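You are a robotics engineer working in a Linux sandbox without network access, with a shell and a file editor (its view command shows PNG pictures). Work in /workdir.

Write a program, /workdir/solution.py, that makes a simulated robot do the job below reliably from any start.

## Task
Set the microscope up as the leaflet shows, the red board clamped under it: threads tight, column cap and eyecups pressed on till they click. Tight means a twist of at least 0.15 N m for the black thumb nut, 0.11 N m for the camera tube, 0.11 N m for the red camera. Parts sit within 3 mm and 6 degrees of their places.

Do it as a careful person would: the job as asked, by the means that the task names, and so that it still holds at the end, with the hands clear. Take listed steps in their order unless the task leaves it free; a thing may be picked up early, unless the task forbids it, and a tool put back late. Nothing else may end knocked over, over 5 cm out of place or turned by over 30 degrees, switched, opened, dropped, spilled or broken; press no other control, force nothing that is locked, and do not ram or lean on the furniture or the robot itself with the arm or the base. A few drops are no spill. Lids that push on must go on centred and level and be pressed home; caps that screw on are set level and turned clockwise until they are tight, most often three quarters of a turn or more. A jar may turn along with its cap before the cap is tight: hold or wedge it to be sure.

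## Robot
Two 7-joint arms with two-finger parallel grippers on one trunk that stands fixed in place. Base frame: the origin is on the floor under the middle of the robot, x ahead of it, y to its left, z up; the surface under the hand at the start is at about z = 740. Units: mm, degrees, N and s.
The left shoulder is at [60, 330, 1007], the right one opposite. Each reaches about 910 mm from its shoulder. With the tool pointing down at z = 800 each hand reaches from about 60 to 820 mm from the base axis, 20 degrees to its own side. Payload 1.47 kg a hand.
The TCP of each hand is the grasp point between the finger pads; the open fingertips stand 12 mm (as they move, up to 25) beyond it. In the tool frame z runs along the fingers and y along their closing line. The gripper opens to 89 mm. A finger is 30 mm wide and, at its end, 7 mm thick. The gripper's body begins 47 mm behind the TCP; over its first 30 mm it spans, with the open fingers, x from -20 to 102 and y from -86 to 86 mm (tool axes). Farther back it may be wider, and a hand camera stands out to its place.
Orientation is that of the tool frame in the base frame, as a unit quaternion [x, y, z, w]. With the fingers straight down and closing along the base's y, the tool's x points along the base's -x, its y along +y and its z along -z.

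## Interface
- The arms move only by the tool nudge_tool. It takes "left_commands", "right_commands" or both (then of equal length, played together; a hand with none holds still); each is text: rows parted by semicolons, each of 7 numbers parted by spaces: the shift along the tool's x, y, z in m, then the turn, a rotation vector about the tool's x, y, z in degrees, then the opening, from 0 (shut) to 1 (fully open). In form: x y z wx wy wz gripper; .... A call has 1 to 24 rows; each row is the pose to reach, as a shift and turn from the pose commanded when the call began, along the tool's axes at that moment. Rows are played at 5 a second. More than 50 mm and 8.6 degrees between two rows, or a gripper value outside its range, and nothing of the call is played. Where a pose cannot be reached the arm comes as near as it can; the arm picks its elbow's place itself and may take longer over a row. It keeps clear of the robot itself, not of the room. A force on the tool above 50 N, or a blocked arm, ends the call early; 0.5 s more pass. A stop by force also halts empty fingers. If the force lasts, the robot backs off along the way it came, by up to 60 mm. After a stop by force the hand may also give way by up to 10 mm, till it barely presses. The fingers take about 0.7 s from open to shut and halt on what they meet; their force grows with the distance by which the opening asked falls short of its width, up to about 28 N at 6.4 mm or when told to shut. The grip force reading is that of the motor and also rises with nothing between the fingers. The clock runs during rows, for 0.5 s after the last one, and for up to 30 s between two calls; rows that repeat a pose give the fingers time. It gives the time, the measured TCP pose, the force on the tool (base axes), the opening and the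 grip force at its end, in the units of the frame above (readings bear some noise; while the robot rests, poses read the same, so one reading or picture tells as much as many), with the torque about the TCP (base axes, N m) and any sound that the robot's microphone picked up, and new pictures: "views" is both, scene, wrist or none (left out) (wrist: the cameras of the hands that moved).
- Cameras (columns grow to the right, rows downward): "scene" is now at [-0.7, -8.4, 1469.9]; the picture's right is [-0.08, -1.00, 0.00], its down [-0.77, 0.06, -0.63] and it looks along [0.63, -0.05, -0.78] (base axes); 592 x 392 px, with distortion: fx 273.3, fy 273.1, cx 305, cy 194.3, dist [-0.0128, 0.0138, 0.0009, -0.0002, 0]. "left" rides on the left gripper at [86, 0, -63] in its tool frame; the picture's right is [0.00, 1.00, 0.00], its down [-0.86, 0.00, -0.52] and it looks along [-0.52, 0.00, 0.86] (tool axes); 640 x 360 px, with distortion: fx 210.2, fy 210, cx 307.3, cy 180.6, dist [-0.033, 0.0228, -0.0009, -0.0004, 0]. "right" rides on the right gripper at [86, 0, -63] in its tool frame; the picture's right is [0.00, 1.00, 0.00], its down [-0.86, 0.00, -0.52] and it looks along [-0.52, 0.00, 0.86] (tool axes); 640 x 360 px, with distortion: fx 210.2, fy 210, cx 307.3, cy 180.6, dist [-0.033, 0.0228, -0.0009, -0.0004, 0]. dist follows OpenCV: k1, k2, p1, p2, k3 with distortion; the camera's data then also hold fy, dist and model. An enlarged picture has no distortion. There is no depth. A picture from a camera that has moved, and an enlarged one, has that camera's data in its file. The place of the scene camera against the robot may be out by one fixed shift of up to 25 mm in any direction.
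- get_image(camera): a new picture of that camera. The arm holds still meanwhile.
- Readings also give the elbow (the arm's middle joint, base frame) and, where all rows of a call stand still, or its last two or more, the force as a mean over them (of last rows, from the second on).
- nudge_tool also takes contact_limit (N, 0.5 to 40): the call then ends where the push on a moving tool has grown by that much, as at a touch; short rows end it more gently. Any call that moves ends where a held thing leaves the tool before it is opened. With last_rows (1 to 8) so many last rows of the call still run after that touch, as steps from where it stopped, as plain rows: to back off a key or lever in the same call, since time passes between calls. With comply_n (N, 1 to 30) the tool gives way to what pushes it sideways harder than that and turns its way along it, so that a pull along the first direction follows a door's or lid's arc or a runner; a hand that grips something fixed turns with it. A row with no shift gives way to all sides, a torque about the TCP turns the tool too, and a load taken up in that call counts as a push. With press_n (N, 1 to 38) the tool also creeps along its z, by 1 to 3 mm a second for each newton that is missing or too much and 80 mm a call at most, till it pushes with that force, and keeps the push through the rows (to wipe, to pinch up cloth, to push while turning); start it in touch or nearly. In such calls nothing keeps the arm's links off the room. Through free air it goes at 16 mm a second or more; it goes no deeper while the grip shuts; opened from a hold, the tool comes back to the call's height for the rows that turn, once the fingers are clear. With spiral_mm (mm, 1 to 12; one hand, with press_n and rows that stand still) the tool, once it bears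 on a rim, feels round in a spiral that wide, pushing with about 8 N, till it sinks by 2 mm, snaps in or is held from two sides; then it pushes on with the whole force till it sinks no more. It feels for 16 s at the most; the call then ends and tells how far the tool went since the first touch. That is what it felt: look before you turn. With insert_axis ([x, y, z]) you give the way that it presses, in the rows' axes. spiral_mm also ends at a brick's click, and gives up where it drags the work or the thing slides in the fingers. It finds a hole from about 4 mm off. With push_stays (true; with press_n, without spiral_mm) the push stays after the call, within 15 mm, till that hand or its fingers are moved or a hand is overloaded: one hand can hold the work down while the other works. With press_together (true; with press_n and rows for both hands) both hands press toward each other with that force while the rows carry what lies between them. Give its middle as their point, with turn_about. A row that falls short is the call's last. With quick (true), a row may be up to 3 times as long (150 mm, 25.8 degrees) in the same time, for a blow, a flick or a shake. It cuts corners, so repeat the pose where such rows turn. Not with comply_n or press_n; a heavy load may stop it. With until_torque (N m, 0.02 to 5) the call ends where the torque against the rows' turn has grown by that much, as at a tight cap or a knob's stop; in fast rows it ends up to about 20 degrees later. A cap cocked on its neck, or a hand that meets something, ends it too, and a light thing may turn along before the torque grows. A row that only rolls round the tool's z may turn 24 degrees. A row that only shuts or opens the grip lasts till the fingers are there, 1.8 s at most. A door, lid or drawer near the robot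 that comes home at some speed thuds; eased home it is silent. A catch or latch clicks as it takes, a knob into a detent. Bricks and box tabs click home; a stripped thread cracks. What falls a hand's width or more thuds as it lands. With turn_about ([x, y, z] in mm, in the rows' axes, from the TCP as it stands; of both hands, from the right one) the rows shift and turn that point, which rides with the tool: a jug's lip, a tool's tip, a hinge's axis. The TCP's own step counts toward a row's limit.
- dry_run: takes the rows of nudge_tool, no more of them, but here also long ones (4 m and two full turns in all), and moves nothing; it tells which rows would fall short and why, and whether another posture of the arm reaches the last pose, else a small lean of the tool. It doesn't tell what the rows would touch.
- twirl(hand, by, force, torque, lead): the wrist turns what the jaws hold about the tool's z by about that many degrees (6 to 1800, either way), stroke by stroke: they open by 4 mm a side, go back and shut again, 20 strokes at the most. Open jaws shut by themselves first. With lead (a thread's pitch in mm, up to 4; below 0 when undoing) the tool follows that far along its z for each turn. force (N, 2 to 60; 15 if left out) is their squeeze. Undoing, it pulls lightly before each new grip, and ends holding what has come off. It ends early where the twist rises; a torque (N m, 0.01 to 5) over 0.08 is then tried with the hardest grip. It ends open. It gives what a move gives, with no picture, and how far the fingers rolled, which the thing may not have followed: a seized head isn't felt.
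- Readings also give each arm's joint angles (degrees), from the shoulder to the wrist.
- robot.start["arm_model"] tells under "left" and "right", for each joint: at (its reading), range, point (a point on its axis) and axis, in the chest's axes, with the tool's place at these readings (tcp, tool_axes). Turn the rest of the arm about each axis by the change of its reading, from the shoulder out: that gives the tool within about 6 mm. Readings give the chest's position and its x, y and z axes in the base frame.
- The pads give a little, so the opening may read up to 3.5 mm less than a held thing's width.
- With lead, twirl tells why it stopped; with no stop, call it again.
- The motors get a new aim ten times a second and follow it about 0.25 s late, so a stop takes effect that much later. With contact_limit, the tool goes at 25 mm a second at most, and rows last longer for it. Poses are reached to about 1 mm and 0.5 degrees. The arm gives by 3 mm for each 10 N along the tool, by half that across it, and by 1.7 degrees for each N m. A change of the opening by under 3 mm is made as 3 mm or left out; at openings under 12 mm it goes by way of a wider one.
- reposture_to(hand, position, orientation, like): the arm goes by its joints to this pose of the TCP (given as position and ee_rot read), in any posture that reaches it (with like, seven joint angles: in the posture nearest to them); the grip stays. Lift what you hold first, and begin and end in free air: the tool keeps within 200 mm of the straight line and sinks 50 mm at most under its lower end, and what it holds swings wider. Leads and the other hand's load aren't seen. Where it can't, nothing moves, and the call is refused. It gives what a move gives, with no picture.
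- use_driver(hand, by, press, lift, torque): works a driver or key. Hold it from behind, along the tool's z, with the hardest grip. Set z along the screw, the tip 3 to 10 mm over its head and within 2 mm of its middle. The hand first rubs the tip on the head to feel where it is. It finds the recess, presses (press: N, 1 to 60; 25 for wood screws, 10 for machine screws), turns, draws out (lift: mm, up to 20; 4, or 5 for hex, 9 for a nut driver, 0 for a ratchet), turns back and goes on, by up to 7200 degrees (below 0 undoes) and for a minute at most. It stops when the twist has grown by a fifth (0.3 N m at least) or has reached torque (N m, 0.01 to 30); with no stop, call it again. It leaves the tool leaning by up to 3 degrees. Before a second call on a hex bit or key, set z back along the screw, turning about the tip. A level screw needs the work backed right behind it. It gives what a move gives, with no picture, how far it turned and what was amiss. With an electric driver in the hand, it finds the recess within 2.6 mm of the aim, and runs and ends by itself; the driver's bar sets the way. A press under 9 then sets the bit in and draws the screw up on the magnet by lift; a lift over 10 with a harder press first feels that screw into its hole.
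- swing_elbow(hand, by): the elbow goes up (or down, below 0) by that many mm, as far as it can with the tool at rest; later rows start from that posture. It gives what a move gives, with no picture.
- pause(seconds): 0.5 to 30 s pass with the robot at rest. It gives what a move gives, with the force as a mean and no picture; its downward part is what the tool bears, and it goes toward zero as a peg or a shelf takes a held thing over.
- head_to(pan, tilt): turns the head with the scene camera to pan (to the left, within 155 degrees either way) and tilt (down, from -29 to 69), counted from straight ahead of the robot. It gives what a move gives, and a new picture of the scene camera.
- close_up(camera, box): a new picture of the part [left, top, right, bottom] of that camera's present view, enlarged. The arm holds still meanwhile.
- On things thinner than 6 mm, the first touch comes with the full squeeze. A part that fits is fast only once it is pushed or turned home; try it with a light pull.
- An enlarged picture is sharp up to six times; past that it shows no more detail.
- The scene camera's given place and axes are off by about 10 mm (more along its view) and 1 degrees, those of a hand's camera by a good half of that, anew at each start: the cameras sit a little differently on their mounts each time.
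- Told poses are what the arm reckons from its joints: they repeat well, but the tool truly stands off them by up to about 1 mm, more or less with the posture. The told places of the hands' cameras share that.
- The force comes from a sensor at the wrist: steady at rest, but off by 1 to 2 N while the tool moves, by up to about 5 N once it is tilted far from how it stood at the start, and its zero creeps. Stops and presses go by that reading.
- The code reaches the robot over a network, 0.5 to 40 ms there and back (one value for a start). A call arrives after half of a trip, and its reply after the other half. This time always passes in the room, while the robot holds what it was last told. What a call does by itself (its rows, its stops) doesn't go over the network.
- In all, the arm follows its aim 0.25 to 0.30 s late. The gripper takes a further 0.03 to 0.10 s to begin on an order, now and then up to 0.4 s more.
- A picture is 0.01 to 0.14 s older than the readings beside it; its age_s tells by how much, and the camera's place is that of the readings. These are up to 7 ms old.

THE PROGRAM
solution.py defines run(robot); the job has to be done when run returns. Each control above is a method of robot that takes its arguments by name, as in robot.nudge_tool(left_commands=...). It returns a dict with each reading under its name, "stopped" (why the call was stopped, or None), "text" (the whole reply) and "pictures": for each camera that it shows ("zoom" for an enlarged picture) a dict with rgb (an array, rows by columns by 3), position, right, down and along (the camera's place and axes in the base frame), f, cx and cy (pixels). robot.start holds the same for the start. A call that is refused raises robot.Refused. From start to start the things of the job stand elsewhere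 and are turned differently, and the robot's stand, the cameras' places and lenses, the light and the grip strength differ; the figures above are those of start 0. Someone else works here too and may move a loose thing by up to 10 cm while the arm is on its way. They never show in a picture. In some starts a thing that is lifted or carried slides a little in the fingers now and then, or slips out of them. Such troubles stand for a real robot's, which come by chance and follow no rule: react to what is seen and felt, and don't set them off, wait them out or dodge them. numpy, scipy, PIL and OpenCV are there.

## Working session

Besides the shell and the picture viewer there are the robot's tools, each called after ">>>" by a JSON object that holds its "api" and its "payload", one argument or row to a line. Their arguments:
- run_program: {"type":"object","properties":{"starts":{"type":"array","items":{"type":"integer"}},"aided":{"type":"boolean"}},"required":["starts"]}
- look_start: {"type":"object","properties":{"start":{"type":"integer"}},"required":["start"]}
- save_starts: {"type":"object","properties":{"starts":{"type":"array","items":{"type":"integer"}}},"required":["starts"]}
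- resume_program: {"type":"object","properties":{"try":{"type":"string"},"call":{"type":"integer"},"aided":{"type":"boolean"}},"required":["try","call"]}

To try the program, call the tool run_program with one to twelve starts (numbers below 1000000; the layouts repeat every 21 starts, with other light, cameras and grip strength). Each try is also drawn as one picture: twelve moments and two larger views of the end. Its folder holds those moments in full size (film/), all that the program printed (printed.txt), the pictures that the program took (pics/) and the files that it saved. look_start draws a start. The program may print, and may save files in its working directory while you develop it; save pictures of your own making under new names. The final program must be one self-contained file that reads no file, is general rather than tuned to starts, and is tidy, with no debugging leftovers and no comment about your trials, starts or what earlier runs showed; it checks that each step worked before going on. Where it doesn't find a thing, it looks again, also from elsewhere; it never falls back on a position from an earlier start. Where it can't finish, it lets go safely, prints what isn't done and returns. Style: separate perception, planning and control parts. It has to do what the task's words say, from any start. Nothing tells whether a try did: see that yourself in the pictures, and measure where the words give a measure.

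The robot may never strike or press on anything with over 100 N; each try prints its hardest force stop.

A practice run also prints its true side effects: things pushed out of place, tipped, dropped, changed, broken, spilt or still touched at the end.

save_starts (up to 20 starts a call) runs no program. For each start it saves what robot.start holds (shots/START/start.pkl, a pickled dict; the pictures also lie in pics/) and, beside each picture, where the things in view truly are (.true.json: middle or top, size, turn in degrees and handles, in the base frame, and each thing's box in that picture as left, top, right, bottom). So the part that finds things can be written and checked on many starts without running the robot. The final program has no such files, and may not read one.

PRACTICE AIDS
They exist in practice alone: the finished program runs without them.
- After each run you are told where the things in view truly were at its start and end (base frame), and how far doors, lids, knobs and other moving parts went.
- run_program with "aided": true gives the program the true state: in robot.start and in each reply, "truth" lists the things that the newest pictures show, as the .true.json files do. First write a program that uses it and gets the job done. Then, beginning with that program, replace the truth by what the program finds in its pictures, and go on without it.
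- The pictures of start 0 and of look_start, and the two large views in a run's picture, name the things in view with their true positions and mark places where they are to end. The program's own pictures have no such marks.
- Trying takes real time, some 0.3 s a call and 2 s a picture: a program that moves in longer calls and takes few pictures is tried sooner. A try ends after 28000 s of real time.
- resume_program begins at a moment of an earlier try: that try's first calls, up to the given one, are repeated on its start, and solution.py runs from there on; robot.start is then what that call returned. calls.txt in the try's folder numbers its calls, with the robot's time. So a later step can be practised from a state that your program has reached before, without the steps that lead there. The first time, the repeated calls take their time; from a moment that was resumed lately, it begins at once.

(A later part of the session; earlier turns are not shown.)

View /tmp/m.png

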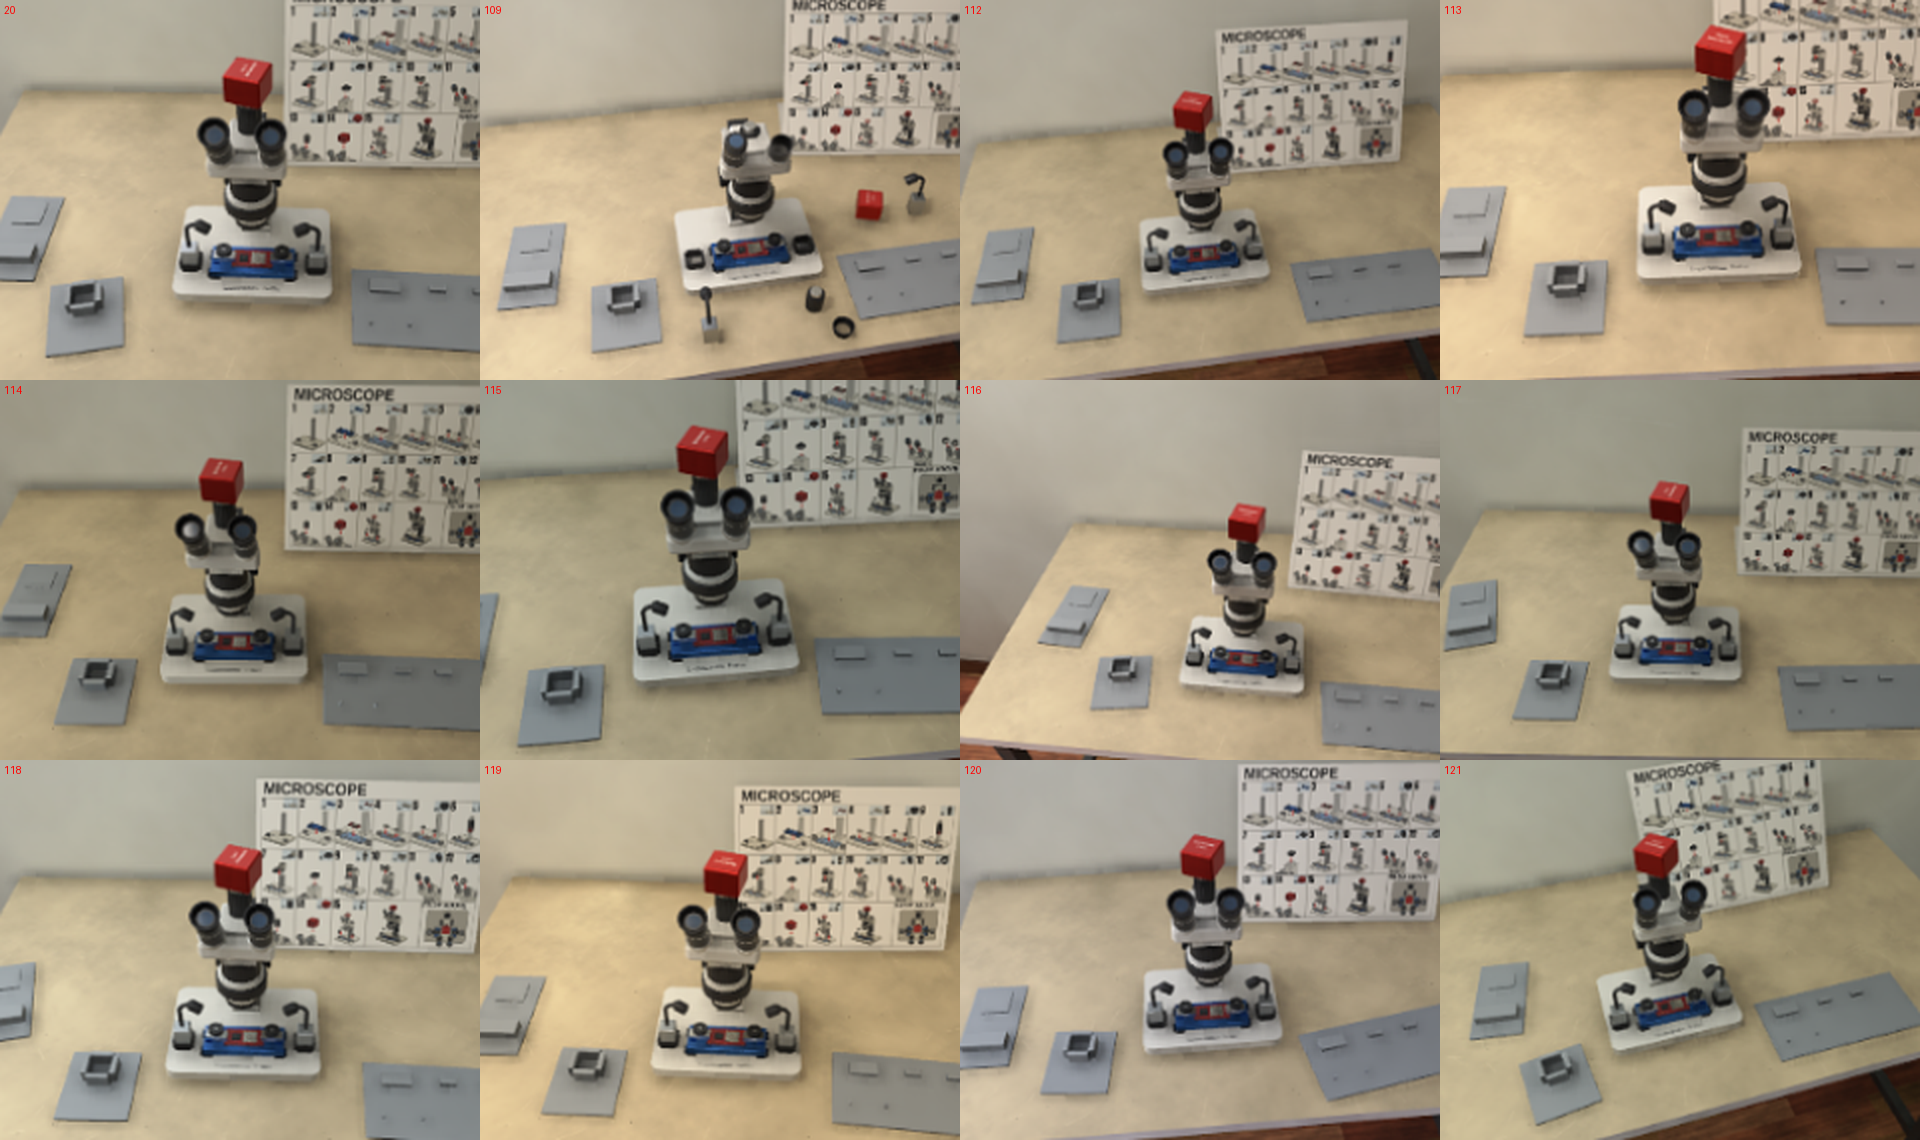

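View /tmp/m2.png

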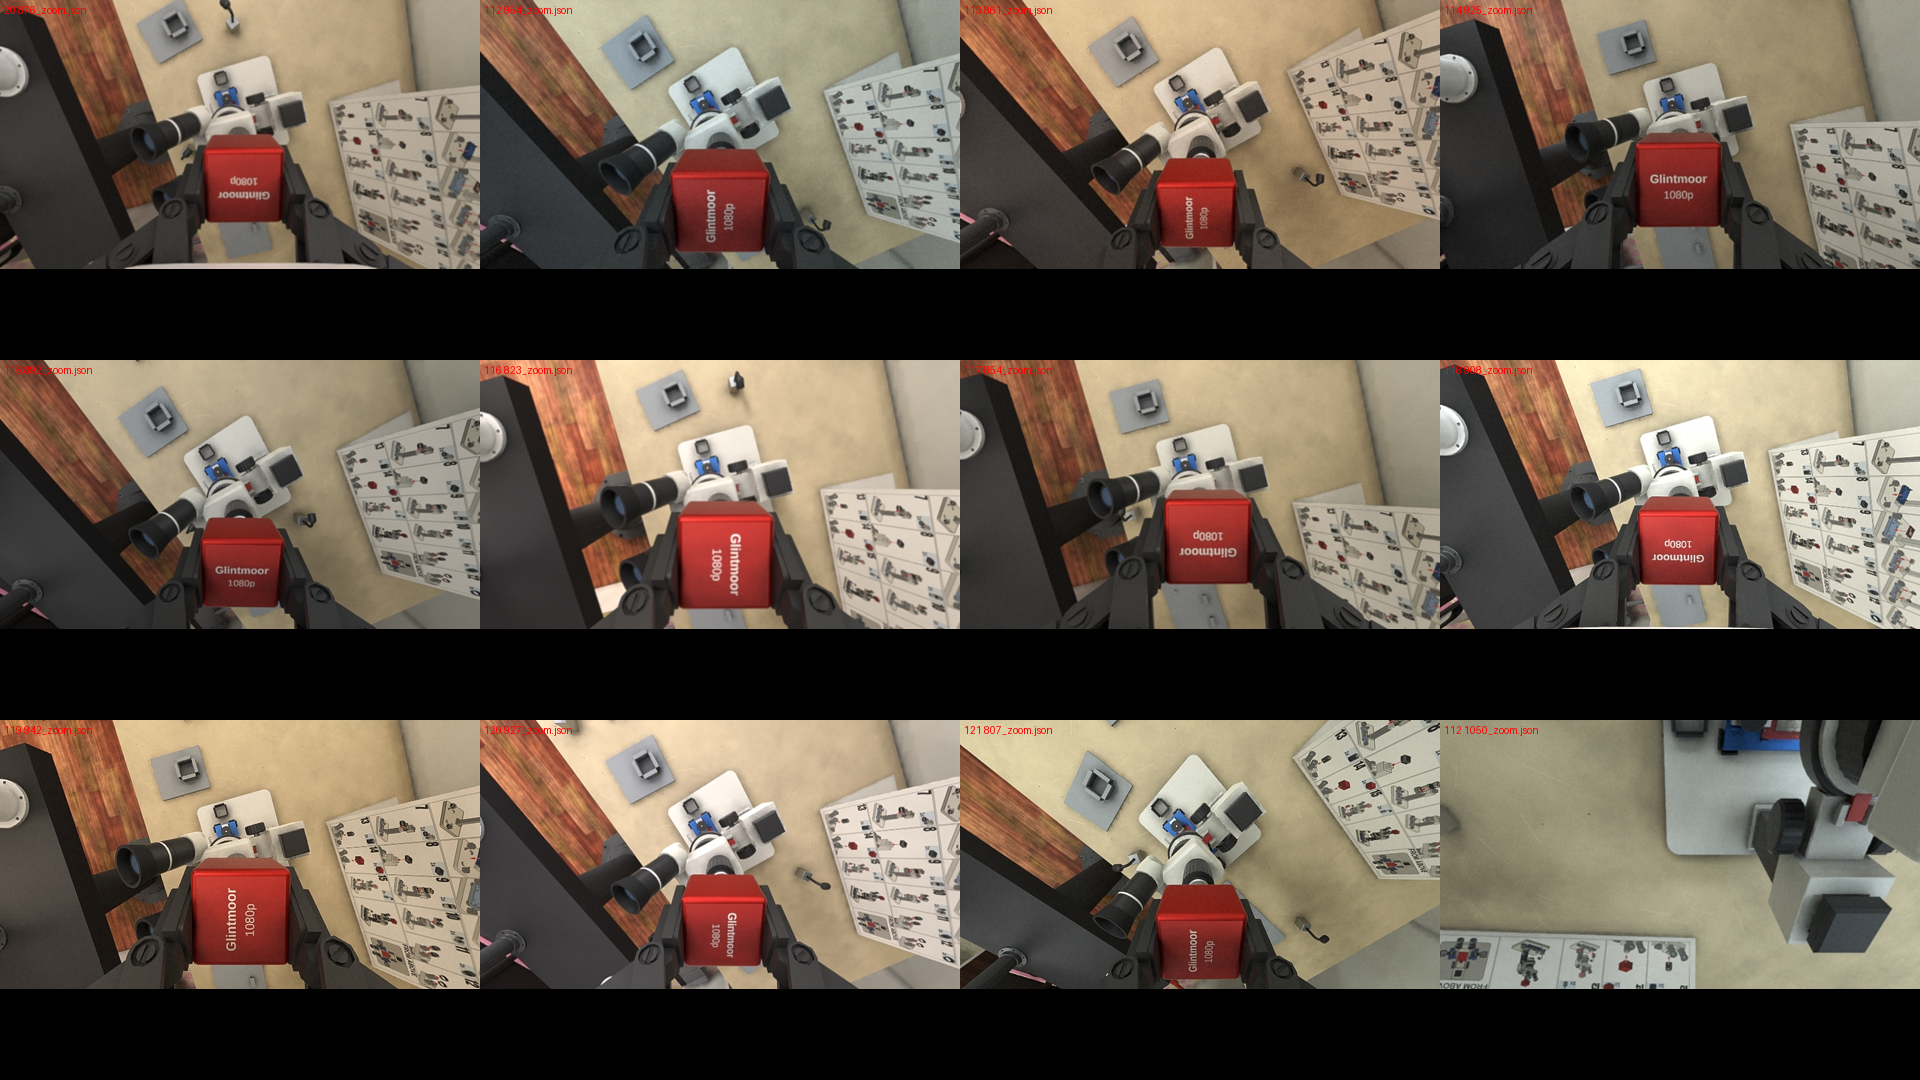

